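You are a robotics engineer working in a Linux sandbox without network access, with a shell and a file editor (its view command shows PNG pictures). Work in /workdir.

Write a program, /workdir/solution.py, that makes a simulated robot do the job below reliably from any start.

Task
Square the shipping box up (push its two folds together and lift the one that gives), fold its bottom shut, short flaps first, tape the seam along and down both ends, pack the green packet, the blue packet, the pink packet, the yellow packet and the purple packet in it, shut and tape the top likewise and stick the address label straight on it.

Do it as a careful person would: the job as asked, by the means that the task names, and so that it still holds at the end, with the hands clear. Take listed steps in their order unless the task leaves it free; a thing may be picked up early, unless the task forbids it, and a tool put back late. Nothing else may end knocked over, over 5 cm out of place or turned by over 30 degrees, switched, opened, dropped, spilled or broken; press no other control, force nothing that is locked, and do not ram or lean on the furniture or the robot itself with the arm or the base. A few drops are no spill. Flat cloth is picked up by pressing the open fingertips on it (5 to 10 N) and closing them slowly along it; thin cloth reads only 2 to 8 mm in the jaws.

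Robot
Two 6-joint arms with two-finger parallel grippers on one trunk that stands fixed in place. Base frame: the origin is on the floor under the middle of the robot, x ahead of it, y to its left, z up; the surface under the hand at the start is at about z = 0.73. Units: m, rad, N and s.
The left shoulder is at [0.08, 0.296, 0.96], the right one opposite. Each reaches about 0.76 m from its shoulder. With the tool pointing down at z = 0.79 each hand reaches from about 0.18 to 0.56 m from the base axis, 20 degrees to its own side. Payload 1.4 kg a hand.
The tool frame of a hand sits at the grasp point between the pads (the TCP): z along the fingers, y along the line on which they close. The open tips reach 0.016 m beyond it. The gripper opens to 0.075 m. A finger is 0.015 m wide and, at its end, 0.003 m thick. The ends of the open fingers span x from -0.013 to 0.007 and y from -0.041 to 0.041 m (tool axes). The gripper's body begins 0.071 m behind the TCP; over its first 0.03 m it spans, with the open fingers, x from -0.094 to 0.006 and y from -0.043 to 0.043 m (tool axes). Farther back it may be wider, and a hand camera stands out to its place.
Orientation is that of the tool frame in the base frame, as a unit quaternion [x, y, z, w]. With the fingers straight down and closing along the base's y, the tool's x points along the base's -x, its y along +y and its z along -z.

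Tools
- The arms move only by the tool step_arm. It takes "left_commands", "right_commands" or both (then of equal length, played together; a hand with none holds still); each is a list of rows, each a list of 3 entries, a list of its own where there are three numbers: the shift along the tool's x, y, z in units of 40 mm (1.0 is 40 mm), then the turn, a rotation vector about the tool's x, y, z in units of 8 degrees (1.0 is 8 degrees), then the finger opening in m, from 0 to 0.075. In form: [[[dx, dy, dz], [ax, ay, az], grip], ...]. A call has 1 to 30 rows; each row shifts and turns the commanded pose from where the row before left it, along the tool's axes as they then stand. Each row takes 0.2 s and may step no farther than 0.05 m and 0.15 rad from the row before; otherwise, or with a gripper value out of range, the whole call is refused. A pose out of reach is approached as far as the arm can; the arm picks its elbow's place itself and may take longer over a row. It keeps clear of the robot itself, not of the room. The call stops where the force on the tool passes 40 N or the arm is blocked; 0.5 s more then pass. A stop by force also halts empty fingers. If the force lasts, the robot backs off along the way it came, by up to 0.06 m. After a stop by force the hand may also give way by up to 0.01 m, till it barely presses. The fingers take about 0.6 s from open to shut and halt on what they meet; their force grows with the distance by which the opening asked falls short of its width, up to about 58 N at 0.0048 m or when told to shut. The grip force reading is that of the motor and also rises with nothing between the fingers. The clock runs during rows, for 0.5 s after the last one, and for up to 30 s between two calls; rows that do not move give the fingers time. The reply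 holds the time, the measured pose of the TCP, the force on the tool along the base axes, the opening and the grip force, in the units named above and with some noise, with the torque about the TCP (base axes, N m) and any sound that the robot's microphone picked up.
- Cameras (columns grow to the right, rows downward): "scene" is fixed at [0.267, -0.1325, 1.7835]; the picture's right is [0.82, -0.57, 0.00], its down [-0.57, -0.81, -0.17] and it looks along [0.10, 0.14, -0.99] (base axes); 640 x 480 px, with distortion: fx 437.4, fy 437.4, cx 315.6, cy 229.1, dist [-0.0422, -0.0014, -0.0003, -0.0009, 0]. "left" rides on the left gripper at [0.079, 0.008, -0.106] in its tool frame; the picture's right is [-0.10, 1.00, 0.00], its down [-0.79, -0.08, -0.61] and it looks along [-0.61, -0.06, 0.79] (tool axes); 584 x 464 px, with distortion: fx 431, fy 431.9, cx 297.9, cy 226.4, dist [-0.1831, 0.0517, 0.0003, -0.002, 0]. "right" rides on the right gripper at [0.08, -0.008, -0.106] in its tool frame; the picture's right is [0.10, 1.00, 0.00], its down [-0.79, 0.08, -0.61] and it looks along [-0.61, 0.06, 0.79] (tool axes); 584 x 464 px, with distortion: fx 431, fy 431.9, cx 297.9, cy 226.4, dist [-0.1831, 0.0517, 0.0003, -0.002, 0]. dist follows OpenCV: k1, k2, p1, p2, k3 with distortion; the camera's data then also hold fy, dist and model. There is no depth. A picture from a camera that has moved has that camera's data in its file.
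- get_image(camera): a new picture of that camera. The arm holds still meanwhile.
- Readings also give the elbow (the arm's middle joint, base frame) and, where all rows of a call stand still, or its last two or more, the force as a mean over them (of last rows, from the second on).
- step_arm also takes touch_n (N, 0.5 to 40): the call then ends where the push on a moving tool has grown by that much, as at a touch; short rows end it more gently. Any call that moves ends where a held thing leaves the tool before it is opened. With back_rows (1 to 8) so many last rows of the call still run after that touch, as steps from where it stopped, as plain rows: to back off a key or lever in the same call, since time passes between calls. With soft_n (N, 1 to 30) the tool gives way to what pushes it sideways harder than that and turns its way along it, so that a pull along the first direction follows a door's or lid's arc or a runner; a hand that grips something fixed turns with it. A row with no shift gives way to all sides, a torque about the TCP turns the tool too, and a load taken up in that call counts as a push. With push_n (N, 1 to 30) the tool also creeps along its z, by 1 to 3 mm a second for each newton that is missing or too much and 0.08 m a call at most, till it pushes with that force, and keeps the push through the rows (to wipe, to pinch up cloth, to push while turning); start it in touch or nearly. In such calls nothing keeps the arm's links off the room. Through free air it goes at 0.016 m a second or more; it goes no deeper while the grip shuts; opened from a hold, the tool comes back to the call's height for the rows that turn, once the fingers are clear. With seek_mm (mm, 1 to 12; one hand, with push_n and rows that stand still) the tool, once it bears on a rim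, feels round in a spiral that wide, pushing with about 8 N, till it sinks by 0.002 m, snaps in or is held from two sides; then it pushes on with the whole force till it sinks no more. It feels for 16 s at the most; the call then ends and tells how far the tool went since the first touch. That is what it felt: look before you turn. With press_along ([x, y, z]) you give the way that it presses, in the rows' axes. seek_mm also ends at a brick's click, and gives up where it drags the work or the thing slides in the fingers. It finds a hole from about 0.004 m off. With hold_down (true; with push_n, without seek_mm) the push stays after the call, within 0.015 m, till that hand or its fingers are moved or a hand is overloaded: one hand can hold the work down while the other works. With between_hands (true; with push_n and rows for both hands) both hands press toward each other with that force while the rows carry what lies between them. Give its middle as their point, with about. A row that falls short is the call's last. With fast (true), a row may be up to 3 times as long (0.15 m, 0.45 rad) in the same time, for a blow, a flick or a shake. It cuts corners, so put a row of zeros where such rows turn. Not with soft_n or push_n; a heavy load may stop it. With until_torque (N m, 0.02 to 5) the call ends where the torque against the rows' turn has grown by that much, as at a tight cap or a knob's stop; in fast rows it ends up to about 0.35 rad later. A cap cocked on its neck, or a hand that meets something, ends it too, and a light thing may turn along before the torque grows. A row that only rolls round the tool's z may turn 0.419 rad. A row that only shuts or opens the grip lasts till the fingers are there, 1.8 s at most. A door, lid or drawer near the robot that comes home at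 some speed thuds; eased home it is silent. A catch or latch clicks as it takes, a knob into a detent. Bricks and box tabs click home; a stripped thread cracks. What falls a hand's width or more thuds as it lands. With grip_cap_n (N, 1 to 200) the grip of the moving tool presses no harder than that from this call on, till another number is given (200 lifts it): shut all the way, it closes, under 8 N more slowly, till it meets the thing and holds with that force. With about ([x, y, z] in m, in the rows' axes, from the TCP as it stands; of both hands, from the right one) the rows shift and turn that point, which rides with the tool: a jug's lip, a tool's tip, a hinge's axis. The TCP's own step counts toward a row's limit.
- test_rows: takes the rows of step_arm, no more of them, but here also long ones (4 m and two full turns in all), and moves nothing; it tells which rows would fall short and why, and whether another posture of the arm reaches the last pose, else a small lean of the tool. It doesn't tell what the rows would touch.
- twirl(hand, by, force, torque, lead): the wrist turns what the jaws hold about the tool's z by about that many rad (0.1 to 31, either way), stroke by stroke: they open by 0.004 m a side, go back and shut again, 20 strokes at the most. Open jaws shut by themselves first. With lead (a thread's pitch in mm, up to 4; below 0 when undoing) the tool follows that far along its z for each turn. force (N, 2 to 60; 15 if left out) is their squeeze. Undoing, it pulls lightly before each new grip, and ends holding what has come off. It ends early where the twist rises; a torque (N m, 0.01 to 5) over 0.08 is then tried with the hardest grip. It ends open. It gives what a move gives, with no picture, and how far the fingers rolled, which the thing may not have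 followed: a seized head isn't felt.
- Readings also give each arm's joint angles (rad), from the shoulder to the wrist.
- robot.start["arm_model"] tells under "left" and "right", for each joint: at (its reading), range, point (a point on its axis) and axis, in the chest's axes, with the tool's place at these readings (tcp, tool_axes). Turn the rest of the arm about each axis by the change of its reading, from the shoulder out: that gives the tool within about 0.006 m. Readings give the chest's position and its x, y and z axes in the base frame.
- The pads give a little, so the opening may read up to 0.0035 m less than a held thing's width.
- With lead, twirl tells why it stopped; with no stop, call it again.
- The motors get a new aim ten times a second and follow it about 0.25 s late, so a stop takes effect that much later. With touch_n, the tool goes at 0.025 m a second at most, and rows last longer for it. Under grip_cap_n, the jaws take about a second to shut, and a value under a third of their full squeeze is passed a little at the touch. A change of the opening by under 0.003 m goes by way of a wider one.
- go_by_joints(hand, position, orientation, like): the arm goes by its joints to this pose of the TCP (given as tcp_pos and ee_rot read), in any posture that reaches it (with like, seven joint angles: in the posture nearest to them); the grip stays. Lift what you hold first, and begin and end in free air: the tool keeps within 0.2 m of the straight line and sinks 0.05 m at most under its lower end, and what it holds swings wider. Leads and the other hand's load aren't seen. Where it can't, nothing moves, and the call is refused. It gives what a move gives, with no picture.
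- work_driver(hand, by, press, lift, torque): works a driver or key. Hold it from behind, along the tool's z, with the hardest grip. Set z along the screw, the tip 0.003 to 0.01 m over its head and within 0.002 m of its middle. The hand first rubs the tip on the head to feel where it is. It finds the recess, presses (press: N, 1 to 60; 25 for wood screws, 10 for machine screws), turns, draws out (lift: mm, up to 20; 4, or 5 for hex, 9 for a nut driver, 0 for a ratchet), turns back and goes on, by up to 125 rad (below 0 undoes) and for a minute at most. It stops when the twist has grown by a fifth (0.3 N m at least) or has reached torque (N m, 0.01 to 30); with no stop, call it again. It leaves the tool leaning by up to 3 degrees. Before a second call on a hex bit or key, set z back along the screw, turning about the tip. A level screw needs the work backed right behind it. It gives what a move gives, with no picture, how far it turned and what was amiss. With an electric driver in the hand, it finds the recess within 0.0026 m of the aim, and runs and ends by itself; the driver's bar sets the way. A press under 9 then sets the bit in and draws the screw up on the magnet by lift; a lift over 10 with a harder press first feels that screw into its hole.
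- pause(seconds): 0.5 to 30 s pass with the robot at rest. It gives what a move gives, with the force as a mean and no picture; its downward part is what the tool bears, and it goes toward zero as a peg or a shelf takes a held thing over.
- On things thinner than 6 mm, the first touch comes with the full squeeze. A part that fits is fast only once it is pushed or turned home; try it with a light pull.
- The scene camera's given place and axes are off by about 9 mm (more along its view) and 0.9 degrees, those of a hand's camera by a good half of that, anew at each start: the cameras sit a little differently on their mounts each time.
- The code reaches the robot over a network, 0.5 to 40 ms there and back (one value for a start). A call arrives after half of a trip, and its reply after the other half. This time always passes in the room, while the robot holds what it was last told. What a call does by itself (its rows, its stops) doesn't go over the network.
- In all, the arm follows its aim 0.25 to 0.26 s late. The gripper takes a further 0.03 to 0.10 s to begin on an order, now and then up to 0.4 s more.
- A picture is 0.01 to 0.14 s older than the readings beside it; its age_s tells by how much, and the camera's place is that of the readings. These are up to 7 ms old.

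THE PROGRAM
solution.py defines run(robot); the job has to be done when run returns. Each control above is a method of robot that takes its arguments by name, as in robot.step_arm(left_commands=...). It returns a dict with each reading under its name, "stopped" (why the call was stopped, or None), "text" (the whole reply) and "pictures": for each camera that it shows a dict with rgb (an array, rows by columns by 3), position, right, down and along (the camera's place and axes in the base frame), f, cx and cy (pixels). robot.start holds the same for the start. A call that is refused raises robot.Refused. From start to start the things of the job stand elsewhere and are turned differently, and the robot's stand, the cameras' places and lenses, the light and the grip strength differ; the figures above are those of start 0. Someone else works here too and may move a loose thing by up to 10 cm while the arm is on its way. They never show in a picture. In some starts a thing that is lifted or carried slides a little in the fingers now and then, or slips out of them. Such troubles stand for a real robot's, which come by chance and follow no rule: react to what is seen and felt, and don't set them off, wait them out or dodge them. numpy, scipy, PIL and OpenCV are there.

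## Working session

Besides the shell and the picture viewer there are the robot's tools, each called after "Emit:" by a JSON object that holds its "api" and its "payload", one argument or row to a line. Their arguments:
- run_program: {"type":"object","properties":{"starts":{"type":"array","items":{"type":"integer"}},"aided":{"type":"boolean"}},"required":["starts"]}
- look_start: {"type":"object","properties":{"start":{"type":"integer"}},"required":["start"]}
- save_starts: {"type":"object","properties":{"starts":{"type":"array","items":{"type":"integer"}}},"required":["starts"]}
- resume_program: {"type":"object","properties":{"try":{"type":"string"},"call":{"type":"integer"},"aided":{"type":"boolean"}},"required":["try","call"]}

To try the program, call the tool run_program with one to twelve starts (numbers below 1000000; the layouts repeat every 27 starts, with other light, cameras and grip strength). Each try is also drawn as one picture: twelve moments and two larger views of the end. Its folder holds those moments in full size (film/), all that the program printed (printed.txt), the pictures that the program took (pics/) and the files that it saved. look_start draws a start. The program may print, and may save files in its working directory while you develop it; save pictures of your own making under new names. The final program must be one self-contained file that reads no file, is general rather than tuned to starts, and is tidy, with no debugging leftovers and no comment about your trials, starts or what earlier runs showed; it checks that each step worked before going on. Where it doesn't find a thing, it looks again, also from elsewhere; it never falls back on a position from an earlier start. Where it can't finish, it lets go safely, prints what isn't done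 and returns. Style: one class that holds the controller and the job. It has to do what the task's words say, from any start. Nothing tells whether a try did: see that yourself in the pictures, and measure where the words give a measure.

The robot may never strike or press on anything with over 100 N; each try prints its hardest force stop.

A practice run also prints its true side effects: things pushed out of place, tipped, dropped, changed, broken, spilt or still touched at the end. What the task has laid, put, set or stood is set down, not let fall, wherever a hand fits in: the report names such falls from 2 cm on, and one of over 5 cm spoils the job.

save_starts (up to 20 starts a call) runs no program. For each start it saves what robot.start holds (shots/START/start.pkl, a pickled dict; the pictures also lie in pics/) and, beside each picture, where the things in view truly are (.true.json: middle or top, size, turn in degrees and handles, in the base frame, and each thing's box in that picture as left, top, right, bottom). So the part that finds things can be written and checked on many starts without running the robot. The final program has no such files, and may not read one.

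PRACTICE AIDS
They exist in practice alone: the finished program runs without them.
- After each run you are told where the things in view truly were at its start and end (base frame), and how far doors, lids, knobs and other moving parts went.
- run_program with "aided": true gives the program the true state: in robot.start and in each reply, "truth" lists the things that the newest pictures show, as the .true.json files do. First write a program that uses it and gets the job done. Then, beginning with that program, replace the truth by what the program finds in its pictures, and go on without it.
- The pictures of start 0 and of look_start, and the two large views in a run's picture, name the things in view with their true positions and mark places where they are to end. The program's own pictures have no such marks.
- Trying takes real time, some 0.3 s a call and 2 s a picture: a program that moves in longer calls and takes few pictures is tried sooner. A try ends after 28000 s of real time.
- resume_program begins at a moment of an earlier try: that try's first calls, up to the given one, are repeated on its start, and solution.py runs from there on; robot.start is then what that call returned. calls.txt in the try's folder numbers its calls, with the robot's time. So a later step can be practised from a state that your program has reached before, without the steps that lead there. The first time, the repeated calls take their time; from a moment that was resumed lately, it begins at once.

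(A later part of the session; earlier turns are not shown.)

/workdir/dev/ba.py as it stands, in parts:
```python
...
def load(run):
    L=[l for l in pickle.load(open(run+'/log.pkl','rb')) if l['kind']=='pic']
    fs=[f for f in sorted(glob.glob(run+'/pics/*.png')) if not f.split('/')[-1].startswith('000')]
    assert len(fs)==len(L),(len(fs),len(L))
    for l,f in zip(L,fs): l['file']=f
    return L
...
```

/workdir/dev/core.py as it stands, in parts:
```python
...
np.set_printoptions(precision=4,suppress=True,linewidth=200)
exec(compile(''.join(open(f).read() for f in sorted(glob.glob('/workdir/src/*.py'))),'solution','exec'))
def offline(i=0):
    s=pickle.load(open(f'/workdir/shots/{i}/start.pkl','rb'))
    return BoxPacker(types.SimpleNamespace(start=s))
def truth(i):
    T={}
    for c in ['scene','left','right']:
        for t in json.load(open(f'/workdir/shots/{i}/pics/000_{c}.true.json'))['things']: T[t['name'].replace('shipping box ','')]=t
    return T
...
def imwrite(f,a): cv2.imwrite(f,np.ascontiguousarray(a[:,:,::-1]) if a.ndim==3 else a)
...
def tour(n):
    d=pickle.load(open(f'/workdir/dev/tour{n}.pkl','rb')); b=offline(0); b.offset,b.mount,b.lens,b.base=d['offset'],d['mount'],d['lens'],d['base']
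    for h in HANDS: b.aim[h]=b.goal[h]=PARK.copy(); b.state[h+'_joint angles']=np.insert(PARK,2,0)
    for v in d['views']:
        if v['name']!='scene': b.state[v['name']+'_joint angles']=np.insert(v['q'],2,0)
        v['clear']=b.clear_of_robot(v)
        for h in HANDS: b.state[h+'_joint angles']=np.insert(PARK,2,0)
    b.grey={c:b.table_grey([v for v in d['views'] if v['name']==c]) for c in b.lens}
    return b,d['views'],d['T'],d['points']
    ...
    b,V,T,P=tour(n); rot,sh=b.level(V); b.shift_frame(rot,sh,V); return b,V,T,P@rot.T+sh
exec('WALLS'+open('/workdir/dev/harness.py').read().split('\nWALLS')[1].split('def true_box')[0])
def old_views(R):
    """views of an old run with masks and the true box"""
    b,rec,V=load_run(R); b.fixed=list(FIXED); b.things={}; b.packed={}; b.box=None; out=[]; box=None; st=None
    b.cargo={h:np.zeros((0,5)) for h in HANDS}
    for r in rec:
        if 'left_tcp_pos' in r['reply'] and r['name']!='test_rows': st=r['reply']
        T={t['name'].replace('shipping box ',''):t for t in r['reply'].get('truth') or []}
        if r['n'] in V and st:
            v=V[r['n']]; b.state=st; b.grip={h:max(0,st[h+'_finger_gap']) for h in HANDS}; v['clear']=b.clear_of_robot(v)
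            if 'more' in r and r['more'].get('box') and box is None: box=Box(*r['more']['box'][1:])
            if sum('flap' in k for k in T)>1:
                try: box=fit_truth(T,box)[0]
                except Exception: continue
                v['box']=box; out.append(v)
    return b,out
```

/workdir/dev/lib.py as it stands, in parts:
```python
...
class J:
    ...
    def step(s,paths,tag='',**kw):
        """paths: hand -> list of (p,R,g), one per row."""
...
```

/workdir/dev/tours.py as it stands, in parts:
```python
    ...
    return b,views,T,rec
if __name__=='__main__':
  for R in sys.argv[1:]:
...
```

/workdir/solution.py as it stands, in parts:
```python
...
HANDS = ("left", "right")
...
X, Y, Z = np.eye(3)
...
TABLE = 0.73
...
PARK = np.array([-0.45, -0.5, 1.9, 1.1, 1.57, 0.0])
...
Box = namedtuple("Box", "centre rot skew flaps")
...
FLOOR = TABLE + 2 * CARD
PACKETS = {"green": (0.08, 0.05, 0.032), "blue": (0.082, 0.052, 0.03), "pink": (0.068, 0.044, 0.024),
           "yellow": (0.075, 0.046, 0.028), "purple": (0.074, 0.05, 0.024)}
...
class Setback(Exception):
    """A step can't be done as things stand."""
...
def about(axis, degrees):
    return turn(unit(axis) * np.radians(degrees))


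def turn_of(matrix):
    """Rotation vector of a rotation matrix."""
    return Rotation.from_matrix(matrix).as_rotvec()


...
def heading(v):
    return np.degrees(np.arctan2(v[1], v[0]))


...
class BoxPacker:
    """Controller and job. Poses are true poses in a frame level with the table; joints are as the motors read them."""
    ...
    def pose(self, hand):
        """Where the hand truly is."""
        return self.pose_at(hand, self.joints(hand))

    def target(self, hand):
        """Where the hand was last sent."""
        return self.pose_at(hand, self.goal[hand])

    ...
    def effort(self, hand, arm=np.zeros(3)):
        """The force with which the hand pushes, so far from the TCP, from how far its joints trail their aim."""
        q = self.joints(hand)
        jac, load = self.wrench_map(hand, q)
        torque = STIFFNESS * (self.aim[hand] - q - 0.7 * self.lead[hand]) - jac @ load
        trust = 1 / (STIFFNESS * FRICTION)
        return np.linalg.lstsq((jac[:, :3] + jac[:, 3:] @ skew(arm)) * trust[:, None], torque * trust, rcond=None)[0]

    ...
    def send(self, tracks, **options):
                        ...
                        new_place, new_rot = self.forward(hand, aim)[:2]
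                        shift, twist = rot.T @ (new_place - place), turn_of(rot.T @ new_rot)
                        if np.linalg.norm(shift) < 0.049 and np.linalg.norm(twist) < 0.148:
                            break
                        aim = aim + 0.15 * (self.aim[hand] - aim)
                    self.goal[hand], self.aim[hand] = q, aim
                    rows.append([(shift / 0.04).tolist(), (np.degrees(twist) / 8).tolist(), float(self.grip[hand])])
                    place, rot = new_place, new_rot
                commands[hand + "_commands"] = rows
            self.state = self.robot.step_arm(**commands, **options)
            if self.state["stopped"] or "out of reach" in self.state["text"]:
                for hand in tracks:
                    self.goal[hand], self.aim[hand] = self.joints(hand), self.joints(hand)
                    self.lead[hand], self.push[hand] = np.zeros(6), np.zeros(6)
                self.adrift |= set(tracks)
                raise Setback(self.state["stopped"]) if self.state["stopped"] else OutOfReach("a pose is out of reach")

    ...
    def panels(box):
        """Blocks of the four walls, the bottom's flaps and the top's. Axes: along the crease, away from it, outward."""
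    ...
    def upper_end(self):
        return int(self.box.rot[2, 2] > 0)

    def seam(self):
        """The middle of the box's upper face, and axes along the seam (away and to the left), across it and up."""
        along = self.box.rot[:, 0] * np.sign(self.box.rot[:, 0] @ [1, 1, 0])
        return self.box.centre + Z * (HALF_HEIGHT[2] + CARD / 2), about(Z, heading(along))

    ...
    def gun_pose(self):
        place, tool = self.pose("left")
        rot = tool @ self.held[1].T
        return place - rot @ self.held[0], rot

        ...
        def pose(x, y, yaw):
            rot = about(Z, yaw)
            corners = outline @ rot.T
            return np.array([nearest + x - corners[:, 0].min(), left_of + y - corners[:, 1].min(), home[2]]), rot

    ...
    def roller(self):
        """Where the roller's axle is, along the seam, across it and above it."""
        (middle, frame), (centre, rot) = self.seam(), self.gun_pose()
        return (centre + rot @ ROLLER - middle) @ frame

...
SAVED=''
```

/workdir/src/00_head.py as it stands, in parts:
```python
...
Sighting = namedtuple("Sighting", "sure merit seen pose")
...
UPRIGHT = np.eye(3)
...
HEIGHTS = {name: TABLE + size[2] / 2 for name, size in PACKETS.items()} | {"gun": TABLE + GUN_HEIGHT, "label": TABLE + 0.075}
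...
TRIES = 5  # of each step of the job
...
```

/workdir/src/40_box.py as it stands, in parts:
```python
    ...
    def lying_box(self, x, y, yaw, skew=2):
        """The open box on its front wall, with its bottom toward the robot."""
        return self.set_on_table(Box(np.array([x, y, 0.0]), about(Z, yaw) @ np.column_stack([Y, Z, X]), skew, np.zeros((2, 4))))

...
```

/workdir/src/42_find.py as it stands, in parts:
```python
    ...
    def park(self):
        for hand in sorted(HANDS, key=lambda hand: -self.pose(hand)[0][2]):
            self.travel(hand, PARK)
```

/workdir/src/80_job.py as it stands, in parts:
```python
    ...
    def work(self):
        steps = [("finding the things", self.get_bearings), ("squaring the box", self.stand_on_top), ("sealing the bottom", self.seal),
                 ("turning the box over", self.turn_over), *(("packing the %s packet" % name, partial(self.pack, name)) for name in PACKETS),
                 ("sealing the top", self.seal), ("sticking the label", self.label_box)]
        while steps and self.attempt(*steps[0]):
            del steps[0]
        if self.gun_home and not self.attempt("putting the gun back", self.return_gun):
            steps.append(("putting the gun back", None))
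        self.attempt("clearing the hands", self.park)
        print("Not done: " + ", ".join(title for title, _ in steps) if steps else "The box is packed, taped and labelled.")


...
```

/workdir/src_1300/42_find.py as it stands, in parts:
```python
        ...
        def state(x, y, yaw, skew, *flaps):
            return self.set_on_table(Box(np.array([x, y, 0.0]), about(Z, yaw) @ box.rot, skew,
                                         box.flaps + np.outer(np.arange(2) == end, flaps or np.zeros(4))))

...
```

```bash
cd /workdir; cp dev/harness.py dev/harness_old.py; sed -i "s#dev/harness.py#dev/harness_old.py#" dev/core.py; cat > dev/harness.py <<'E'

# ======================= development harness =======================
import pickle, time, base64, zlib, traceback, copy, sys
np.set_printoptions(precision=3,suppress=True,linewidth=200)
DEV=[]; DRY=False
TN=dict(green='green packet',blue='blue packet',pink='pink packet',yellow='yellow packet',purple='purple packet',label='address label',gun='red tape gun')
WALLS=('left','right','front','back')
def plain(v):
    if isinstance(v,(Box,Way,Choice)): return (type(v).__name__,)+tuple(plain(x) for x in v)
    if isinstance(v,list): return [plain(x) for x in v]
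    return copy.deepcopy(v)
def unplain(v):
    if isinstance(v,tuple) and len(v) and isinstance(v[0],str) and v[0] in('Box','Way','Choice'): return globals()[v[0]](*[unplain(x) for x in v[1:]])
    if isinstance(v,list): return [unplain(x) for x in v]
    return v
def kabsch(A,B):
    a,b=A.mean(0),B.mean(0); U,_,Vt=np.linalg.svd((B-b).T@(A-a)); R=U@np.diag([1,1,np.linalg.det(U@Vt)])@Vt; return R,b-R@a
def fit_truth(T,last=None):
    sk=[t['now'] if k!='back wall' else 180-t['now'] for k,t in T.items() if k.endswith(' wall')]
    sk=np.mean(sk) if sk else last.skew
    fl=np.zeros((2,4)) if last is None else last.flaps.copy()
    for e,en in enumerate(('bottom','top')):
        for i,w in enumerate(WALLS):
            if f'{w} {en} flap' in T: fl[e,i]=T[f'{w} {en} flap']['now']
    P=BoxPacker.panels(Box(np.zeros(3),np.eye(3),sk,fl)); A=[];B=[]
    for i,w in enumerate(WALLS):
        k='shipping box' if w=='front' else w+' wall'
        if k in T: A.append(P[i][0]); B.append(T[k]['centre'])
        for e,en in enumerate(('bottom','top')):
            t=T.get(f'{w} {en} flap')
            if t: c,R,h=P[4+4*e+i]; A+=[c,c-R[:,1]*h[1]]; B+=[t['centre'],t['pivot']]
    R,t=kabsch(np.array(A),np.array(B))
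    return Box(t,R,sk,fl)
class Spy:
    def __init__(s,robot,dev): s.r=robot; s.start=robot.start; s.Refused=robot.Refused; s.dev=dev
    def __getattr__(s,name):
        def call(**kw):
            r=getattr(s.r,name)(**kw); s.dev.heard(name,kw,r); return r
        return call
class Dev(BoxPacker):
    SKIP=('robot','state','records','out','T','cpu','random')
    def __init__(s,robot,saved=None):
        DEV[:]=[s]; s.records=[]; s.out=open('log.txt','w'); s.T={}; s.calls=0; s.K=None; s.tbox=None; s.done=0; s.cpu=time.process_time(); s.summary=[]
        if saved and 'calls' in saved:
            s.robot=Spy(robot,s); s.random=np.random.default_rng(0); s.state=robot.start if 'left_tcp_pos' in robot.start else saved['state']
        else: BoxPacker.__init__(s,Spy(robot,s))
        s.__dict__.update({k:unplain(v) for k,v in (saved or {}).items() if k not in s.SKIP})
        s.resumed=s.done; s.done=0; s.see(robot.start)
    def snapshot(s,skip=()): return {k:plain(v) for k,v in s.__dict__.items() if k not in s.SKIP+skip}
    def see(s,r):
        for t in r.get('truth') or []: s.T[t['name'].replace('shipping box ','')]=dict(t,call=s.calls)
    def say(s,*a): print('#%d'%s.calls,*a,file=s.out,flush=True)
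    def heard(s,name,kw,r):
        s.calls+=1; s.see(r)
        s.records.append(dict(n=s.calls,name=name,kw=kw,reply={k:v for k,v in r.items() if k!='pictures'},snap=None if DRY else s.snapshot(('lens','cargo','way_back','summary'))))
        if 'left_tcp_pos' in r and name!='test_rows':
            s.state=r; o='%.1f'%r['clock']
            if DRY: return
            for h in HANDS:
                if h+'_commands' in kw or kw.get('hand')==h:
                    p,R=s.pose(h); g,G=s.target(h)
                    o+=' |%s %s e%s %.1fd F%s g%.1f/%.0f'%(h[0],p.round(3),((p-g)*1000).round(0),np.degrees(np.linalg.norm(turn_of(R@G.T))),s.effort(h).round(0),r[h+'_finger_gap']*1000,r[h+'_finger_force'])
            extra=[l for l in r['text'].split('\n') if not l.startswith(('clock','left_','right_','chest','left joints','right joints','stops so far'))]
            f=sys._getframe(2); names=[]
            while f and len(names)<2:
                if f.f_code.co_name not in('send','move','swing','move_both','fingers','call','wrapped','roll_tape','resync'): names.append(f.f_code.co_name)
                f=f.f_back
            s.say(' ',names[0],o,r['stopped'] or '',' '.join(extra))
            if s.K and 'travel' not in names: s.truths(names[0])
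    def look(s,name):
        v=BoxPacker.look(s,name)
        cv2.imwrite('v%04d_%s.png'%(s.calls,name),v['rgb'][:,:,::-1])
        s.records[-1]['view']={k:x for k,x in v.items() if k not in('rgb','clear')}; v['n']=s.calls
        return v
    def true_box(s):
        T={k:t for k,t in s.T.items() if t['call']==s.calls}
        if sum('flap' in k for k in T)<2: return None
        b=fit_truth(T,s.tbox); s.tbox=b; K,t=s.K
        return b._replace(centre=K.T@(b.centre-t),rot=K.T@b.rot)
    def true_thing(s,name):
        t=s.T.get(TN[name]); K,sh=s.K
        return t and t['call']==s.calls and (K.T@(np.array(t['centre'])-sh),t['yaw']-heading(K[:,0]),t['tilt'])
    def truths(s,where):
        b=s.true_box(); o=''
        if b:
            o='box %s d%s rot%s skew %.0f %s'%(b.centre.round(3),((b.centre-s.box.centre)*1000).round(0),np.degrees(turn_of(b.rot@s.box.rot.T)).round(0),b.skew,' '.join('%.0f'%a for a in b.flaps[s.upper_end()]))
        for h,n in s.holding.items():
            t=n and s.true_thing(n)
            if t and n=='gun':
                c,G=s.gun_pose(); o+=' gun slip %s'%((t[0]-c)@G*1000).round(0)
                if where=='tape_seam': o+=' roller %s'%(s.roller()*1000).round(0)
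            elif t: p,R=s.pose(h); o+=' %s in hand %s yaw %.0f tilt %.0f'%(n,((t[0]-p)@R*1000).round(0),t[1],t[2])
        if where in('set_down','shove','fetch','stick_label','take_stock'):
            for n in (*PACKETS,'label'):
                t=s.true_thing(n)
                if t and b and np.all(np.abs((t[0]-b.centre)@b.rot)[:2]<(0.13,0.1)) and (n=='label' or where!='stick_label'):
                    F=s.seam()[1]; o+=' %s%s %.0f/%.0f'%(n[:2],((t[0]-np.r_[b.centre[:2],FLOOR])@F*1000).round(0),(t[1]-heading(F[:,0])+90)%180-90,t[2])
        if o: s.say('      T',o)
    def mark(s,name):
        d=s.snapshot(); d['state']={k:v for k,v in s.state.items() if k!='pictures'}
        pickle.dump(d,open('ck_%s.pkl'%name,'wb'))
    def attempt(s,title,step):
        if s.done<s.resumed: s.done+=1; return True
        if s.done>=STOP: raise KeyboardInterrupt
        s.mark('%02d'%s.done); s.say('STEP',s.done,title,'t=%.0f cpu=%.0f'%(s.state['clock'],time.process_time()-s.cpu))
        def run():
            try: step()
            except Setback as e:
                s.say('SETBACK',e,' < '.join(f.name for f in traceback.extract_tb(e.__traceback__)[::-1] if f.name not in('wrapped','check','run')))
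                if DRY: raise KeyboardInterrupt
                raise
        ok=BoxPacker.attempt(s,title,run); s.done+=1
        if not DRY: pickle.dump(s.records,open('rec.pkl','wb'))
        return ok
    def get_bearings(s):
        BoxPacker.get_bearings(s)
        s.say('edge %.3f'%s.edge,'leaflet',(s.fixed[2][0]-s.fixed[2][1]@[0,0,0.17]),'box',s.box.centre,'%.0f'%(heading(s.box.rot[:,0])-90),{k:v[0][:2].round(2).tolist() for k,v in s.things.items()})
        N=[k for k in s.things if TN[k] in s.T]
        if len(N)>3:
            A=np.array([s.things[k][0] for k in N]); B=np.array([s.T[TN[k]]['centre'] for k in N]); A[:,2]=B[:,2]=0
            s.K=kabsch(np.vstack([A,A+Z]),np.vstack([B,B+Z])); s.say('frame yaw %.1f'%heading(s.K[0][:,0]),'errors',(np.linalg.norm(A@s.K[0].T+s.K[1]-B,axis=1)*1000).round(1))
    def locate(s,name,views,expected,reach,searched=None):
        f=BoxPacker.locate(s,name,views,expected,reach,searched)
        if name=='box' or len(views)>1 or reach>0.02 or (not f.sure and f.seen>0.25) or np.linalg.norm(f.pose[0]-expected[0])>0.005:
            e=''
            if s.K and name!='box':
                t=s.true_thing(name)
                if t: e='err %s %.0f'%(((f.pose[0]-t[0])*1000).round(0),(heading(f.pose[1][:,0])-t[1]+45)%90-45)
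            elif s.K:
                b=s.true_box()
                if b: e='err %s rot%s skew %.0f/%.0f'%(((f.pose[0]-b.centre)*1000).round(0),np.degrees(turn_of(f.pose.rot@b.rot.T)).round(0),f.pose.skew,b.skew)
            s.say('    see',name,len(views),reach,'SURE' if f.sure else 'no','merit %.2f seen %.2f'%f[1:3],'off',((f.pose[0]-expected[0])*1000).round(0),e)
        return f
    def take_stock(s,name='box'):
        BoxPacker.take_stock(s,name)
        if s.K: s.truths('take_stock')
    def approach(s,name,**c):
        s.say('APPROACH',sys._getframe(1).f_code.co_name,name,*['%s %.2f %s'%(h,x.score,'' if x.values is None else x.values.round(2)) for h,x in c.items()])
        s.summary.append((sys._getframe(1).f_code.co_name,min(x.score for x in c.values())))
        BoxPacker.approach(s,name,**c)
    def find_spot(s,*a):
        t=time.process_time(); r=BoxPacker.find_spot(s,*a); s.say('SPOT',sys._getframe(1).f_code.co_name,'%.2f'%r[0],r[1],'room %.2f'%a[0](*r[1]),{h:round(float(c.score),2) for h,c in r[2].items()},'%.1fs'%(time.process_time()-t))
        s.summary.append(('spot',r[0])); return r
    def bend(s,hand,pair):
        r=BoxPacker.bend(s,hand,pair); s.say('    bend',hand,'%.0f'%r); return r
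def run(robot):
    saved=pickle.loads(zlib.decompress(base64.b64decode(SAVED))) if SAVED else None
    if saved and 'calls' not in saved: saved=saved.get(tuple(np.round(robot.start['pictures']['scene']['position'],3)))
    d=Dev(robot,saved)
    try: main(d)
    except KeyboardInterrupt: pass
    except Exception: print(traceback.format_exc()[-700:]); d.say(traceback.format_exc())
    finally:
        d.say('END t=%.0f cpu=%.0f'%(d.state['clock'],time.process_time()-d.cpu)); d.mark('end'); pickle.dump(d.records,open('rec.pkl','wb'))
STOP=99
def main(d): d.work()
E
cat > dev/mk.py <<'E'
#!/usr/bin/env python3
"""mk.py [exp.py] [runs/X/ck_NN.pkl | runs/X@call] [stop=N] | final"""
import sys,glob,pickle,base64,zlib
src=''.join(open(f).read() for f in sorted(glob.glob('/workdir/src/*.py')))
saved=''; extra=''
for a in sys.argv[1:]:
    if a.endswith('.py'): extra+=open(a).read()
    elif a.startswith('stop='): extra+='\nSTOP=%s\n'%a[5:]
    elif a!='final':
        if '@' in a:
            R,n=a.split('@'); n=int(n); d=pickle.load(open(R+'/ck_end.pkl','rb')); rec=[r for r in pickle.load(open(R+'/rec.pkl','rb')) if r['n']<=n]
            d.update(rec[-1]['snap']); d['state']=[x for x in rec if 'left_tcp_pos' in x['reply']][-1]['reply']
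        else: d=pickle.load(open(a,'rb'))
        saved=base64.b64encode(zlib.compress(pickle.dumps(d))).decode(); print('resume at call',d['calls'])
if 'final' not in sys.argv: src=src.split('\n\ndef run(robot)')[0]+open('/workdir/dev/harness.py').read()+extra+'\nSAVED=%r\n'%saved
compile(src,'s','exec'); open('/workdir/solution.py','w').write(src)
E
cat > dev/dry.py <<'E'
#!/usr/bin/env python3
"""dry.py [-v] layouts... : the whole job with an ideal fake robot and no perception; worlds from dev/worlds/N.pkl"""
import sys,os,pickle,glob,time
os.environ['OMP_NUM_THREADS']=os.environ['OPENBLAS_NUM_THREADS']='1'
import numpy as np
exec(compile(''.join(open(f).read() for f in sorted(glob.glob('/workdir/src/*.py')))+open('/workdir/dev/harness.py').read(),'sol','exec'))
DRY=True
class Fake:
    Refused=ValueError
    def __init__(s,start): s.start=start; s.t=0
    def reply(s):
        d=DEV[0]; r=dict(s.start,text='',stopped=None,clock=s.t,heard='rip, rip, rip')
        for h in HANDS: r[h+'_joint angles']=list(np.insert(d.goal[h],2,0)); r[h+'_finger_gap']=d.grip[h]
        return r
    def step_arm(s,**k):
        s.t+=0.5+0.2*max(len(k.get(h+'_commands',[])) for h in HANDS); return s.reply()
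    def pause(s,seconds): s.t+=seconds; return s.reply()
class Dry(Dev):
    def take_stock(s,name='box'): s.maybe=[]; s.park()
    def confirm(s,*a): pass
    def look(s,*a): pass
    def locate(s,*a): return Sighting(False,0,1,None)
    def mark(s,n): Dev.mark(s,'%d_%s'%(s.layout,n))
    def check(s,c,t):
        if not c and not any(w in t for w in('missed','roller')): raise Setback(t)
def dry(i,first=1,seed=0):
    os.makedirs('/tmp/dry',exist_ok=True); os.chdir('/tmp/dry')
    start=pickle.load(open('/workdir/shots/0/start.pkl','rb')); f=Fake(start); d=Dry(f); d.out=open('log%d.txt'%i,'w')
    W=pickle.load(open(f'/workdir/dev/worlds/{i}.pkl' if first==1 else f'ck_{i}_{first:02d}.pkl','rb'))
    d.__dict__.update({k:unplain(v) for k,v in W.items() if k in d.__dict__ and k not in d.SKIP}); d.layout=i; d.resumed=first; d.done=0; d.K=None; d.summary=[]; d.random=np.random.default_rng(seed)
    d.state=f.reply(); t=time.process_time()
    try: d.work()
    except KeyboardInterrupt: pass
    except Exception: print(traceback.format_exc())
    d.mark('end')
    bad=[l.strip() for l in open('log%d.txt'%i) if 'SETBACK' in l]
    print('%2d'%i,'step',d.done,'%.0fs cpu %.0f'%(f.t,time.process_time()-t),'low:',' '.join('%s=%.2f'%x for x in d.summary if x[1]<0.6),*bad,flush=True)
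if __name__=='__main__':
    A=[a for a in sys.argv[1:] if '=' not in a]; O=dict(a.split('=') for a in sys.argv[1:] if '=' in a)
    STOP=int(O.get('stop',99)); TRIES=1
    import builtins; _p=builtins.print
    def print(*a,**k):
        if not(a and isinstance(a[0],str) and a[0].startswith('The box is')): _p(*a,**k)
    for i in (map(int,A) if A else range(int(O.get('half',0)),27,2 if 'half' in O else 1)): dry(i,int(O.get('first',1)),int(O.get('seed',0)))
E
mkdir -p dev/worlds; cat > dev/mkworlds.py <<'E'
exec(open('/workdir/dev/core.py').read())
def plain(v): return ('Box',)+tuple(v) if isinstance(v,Box) else v
for i in range(27):
    b=offline(i); T=truth(i)
    for h in HANDS: b.aim[h]=b.goal[h]=PARK.copy()
    t=T['shipping box']; F=about(Z,t['yaw']+90); c=np.array(t['centre'])+F@[0,-0.085,0]; b.box=b.lying_box(*c[:2],t['yaw']+90)
    for k,n in TN.items():
        if n in T: b.things[k]=(np.r_[T[n]['centre'][:2],HEIGHTS[k]],about(Z,T[n]['yaw']+(90 if k=='label' else 0)))
    if 'gun' not in b.things: b.things['gun']=(np.r_[(c+F@[0.055,0.31,0])[:2],HEIGHTS['gun']],about(Z,10+t['yaw']+90))
    foot=np.mean([b.things[k][0][0] for k in('green','blue','pink')])+0.085; b.edge=max(foot-0.48,0.18)
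    R=about(Y,30); b.fixed.append((np.array([foot,0.1,TABLE])+R@[0.003,0,0.17],R,np.array([0.003,0.33,0.17])))
    b.fixed.append((np.array([b.edge-0.23,0.77,0.5]),UPRIGHT,np.array([0.2,0.3,0.47]))); b.gun_home=b.things['gun']
    pickle.dump({k:plain(v) for k,v in b.__dict__.items() if k not in('robot','state')},open(f'/workdir/dev/worlds/{i}.pkl','wb'))
E
python3 dev/mkworlds.py; time python3 dev/dry.py 9; cat /tmp/dry/log9.txt | cut -c1-220
```

```text
 9 step 13 632s cpu 204 low: grasp=0.58
#0 STEP 1 squaring the box t=0 cpu=0
#0 APPROACH take_gun gun left 1.00 [ 20.     0.48   0.   -30.  ]
#10 APPROACH slide_flat box left 1.00 [-0.03 -0.04 15.    0.    0.  ] right 1.00 [-0.03 -0.28 15.   20.    0.  ]
#18 APPROACH open_box box left 1.50  right 1.50 
#31 SPOT roll_box 0.98 [ 0.38  0.15 90.  ] room 3.56 {'right': 1.0, 'left': 0.98} 0.6s
#31 APPROACH roll_box box right 1.00 [ 0.  0. 20.] left 0.98 [103.22 -42.   -42.  ]
#38 STEP 2 sealing the bottom t=96 cpu=11
#38 APPROACH fold_short box right 1.00 [167.39  15.75  69.01  35.82  25.25  37.92  -9.05   5.46] left 1.00 [142.92  28.44  50.4   51.83  18.37 -21.08  -9.69 -11.68]
#41     bend left 141
#41     bend right 141
#43 SPOT bring_box 0.77 [ 0.371  0.089 31.266] room 1.50 {'right': 0.85, 'left': 0.77, 'hold': 0.93} 39.6s
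#43 APPROACH steer box right 1.00 [ -0.06 -38.11]
#51 APPROACH fold_long box right 0.85 [ 0.07 54.   48.09 62.09 10.01] left 0.77 [107.97 -17.67  54.88  59.51  10.12 -14.95  13.99 -15.55]
#54     bend left 46
#54     bend right 46
#55     bend left 88
#55     bend right 88
#57 APPROACH take_gun gun left 1.50 
#80 STEP 3 turning the box over t=217 cpu=80
#82 SPOT roll_box 1.00 [  0.39   0.16 107.  ] room 1.81 {'left': 1.0, 'right': 1.0} 1.3s
#82 APPROACH roll_box box left 1.00 [-97.56   7.96  32.33] right 1.00 [-14.14  27.17   9.44]
#89 SPOT roll_box 1.00 [  0.38   0.11 115.  ] room 1.78 {'right': 1.0, 'left': 1.0} 0.4s
#89 APPROACH roll_box box right 1.00 [ 65.37 -19.26  29.81] left 1.00 [-57.62 -21.05 -40.27]
#96 STEP 4 packing the green packet t=275 cpu=87
#96 SPOT bring_box 1.00 [ 0.35  0.09 80.  ] room 1.42 {'right': 1.0, 'left': 1.0} 0.9s
#96 APPROACH steer box left 1.00 [-0.01  5.32]
#103 APPROACH grasp green left 0.92 [-5.28  4.63 -4.22]
#115 STEP 5 packing the blue packet t=316 cpu=98
#115 APPROACH grasp blue left 0.89 [-4.18  2.75 -7.89]
#125 STEP 6 packing the pink packet t=336 cpu=107
#125 APPROACH grasp pink left 0.85 [42.32  1.73 -1.12]
#135 STEP 7 packing the yellow packet t=357 cpu=114
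#135 APPROACH drag yellow right 0.98 [  0.     0.   -62.57  32.27  33.43   8.29]
#139 APPROACH grasp yellow right 0.99 [-1.2   0.41  0.41]
#149 STEP 8 packing the purple packet t=393 cpu=130
#149 APPROACH grasp purple right 0.58 [-35.    -0.53   6.96]
#160 STEP 9 sealing the top t=423 cpu=142
#160 APPROACH fold_short box right 1.00 [183.18   1.29  52.11  40.52  24.75  -4.15   8.3   -5.6 ] left 1.00 [131.96  39.75  52.15  59.88  22.98   2.22 -12.27  -0.99]
#163     bend left 141
#163     bend right 141
#165 SPOT bring_box 0.78 [ 0.433  0.09  30.   ] room 1.31 {'right': 0.8, 'left': 0.78, 'hold': 0.98} 38.8s
#165 APPROACH steer box left 1.00 [-0.02  2.78]
#173 APPROACH fold_long box right 0.80 [ 0.08 52.5  43.28 55.   20.28] left 0.78 [137.15 -40.    48.42  45.63 -13.86 -24.75  38.21  14.96]
#176     bend left 46
#176     bend right 46
#177     bend left 88
#177     bend right 88
#179 APPROACH take_gun gun left 1.50 
#202 STEP 10 sticking the label t=544 cpu=201
#204 APPROACH take_label label right 1.00 [40.]
#208 APPROACH stick_label box right 1.00 [40.]
#230 STEP 11 putting the gun back t=614 cpu=204
#230 APPROACH take_gun gun left 1.00 [20.]
#241 STEP 12 clearing the hands t=632 cpu=204
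real	3m25.028s
user	3m17.970s
sys	0m6.901s
```

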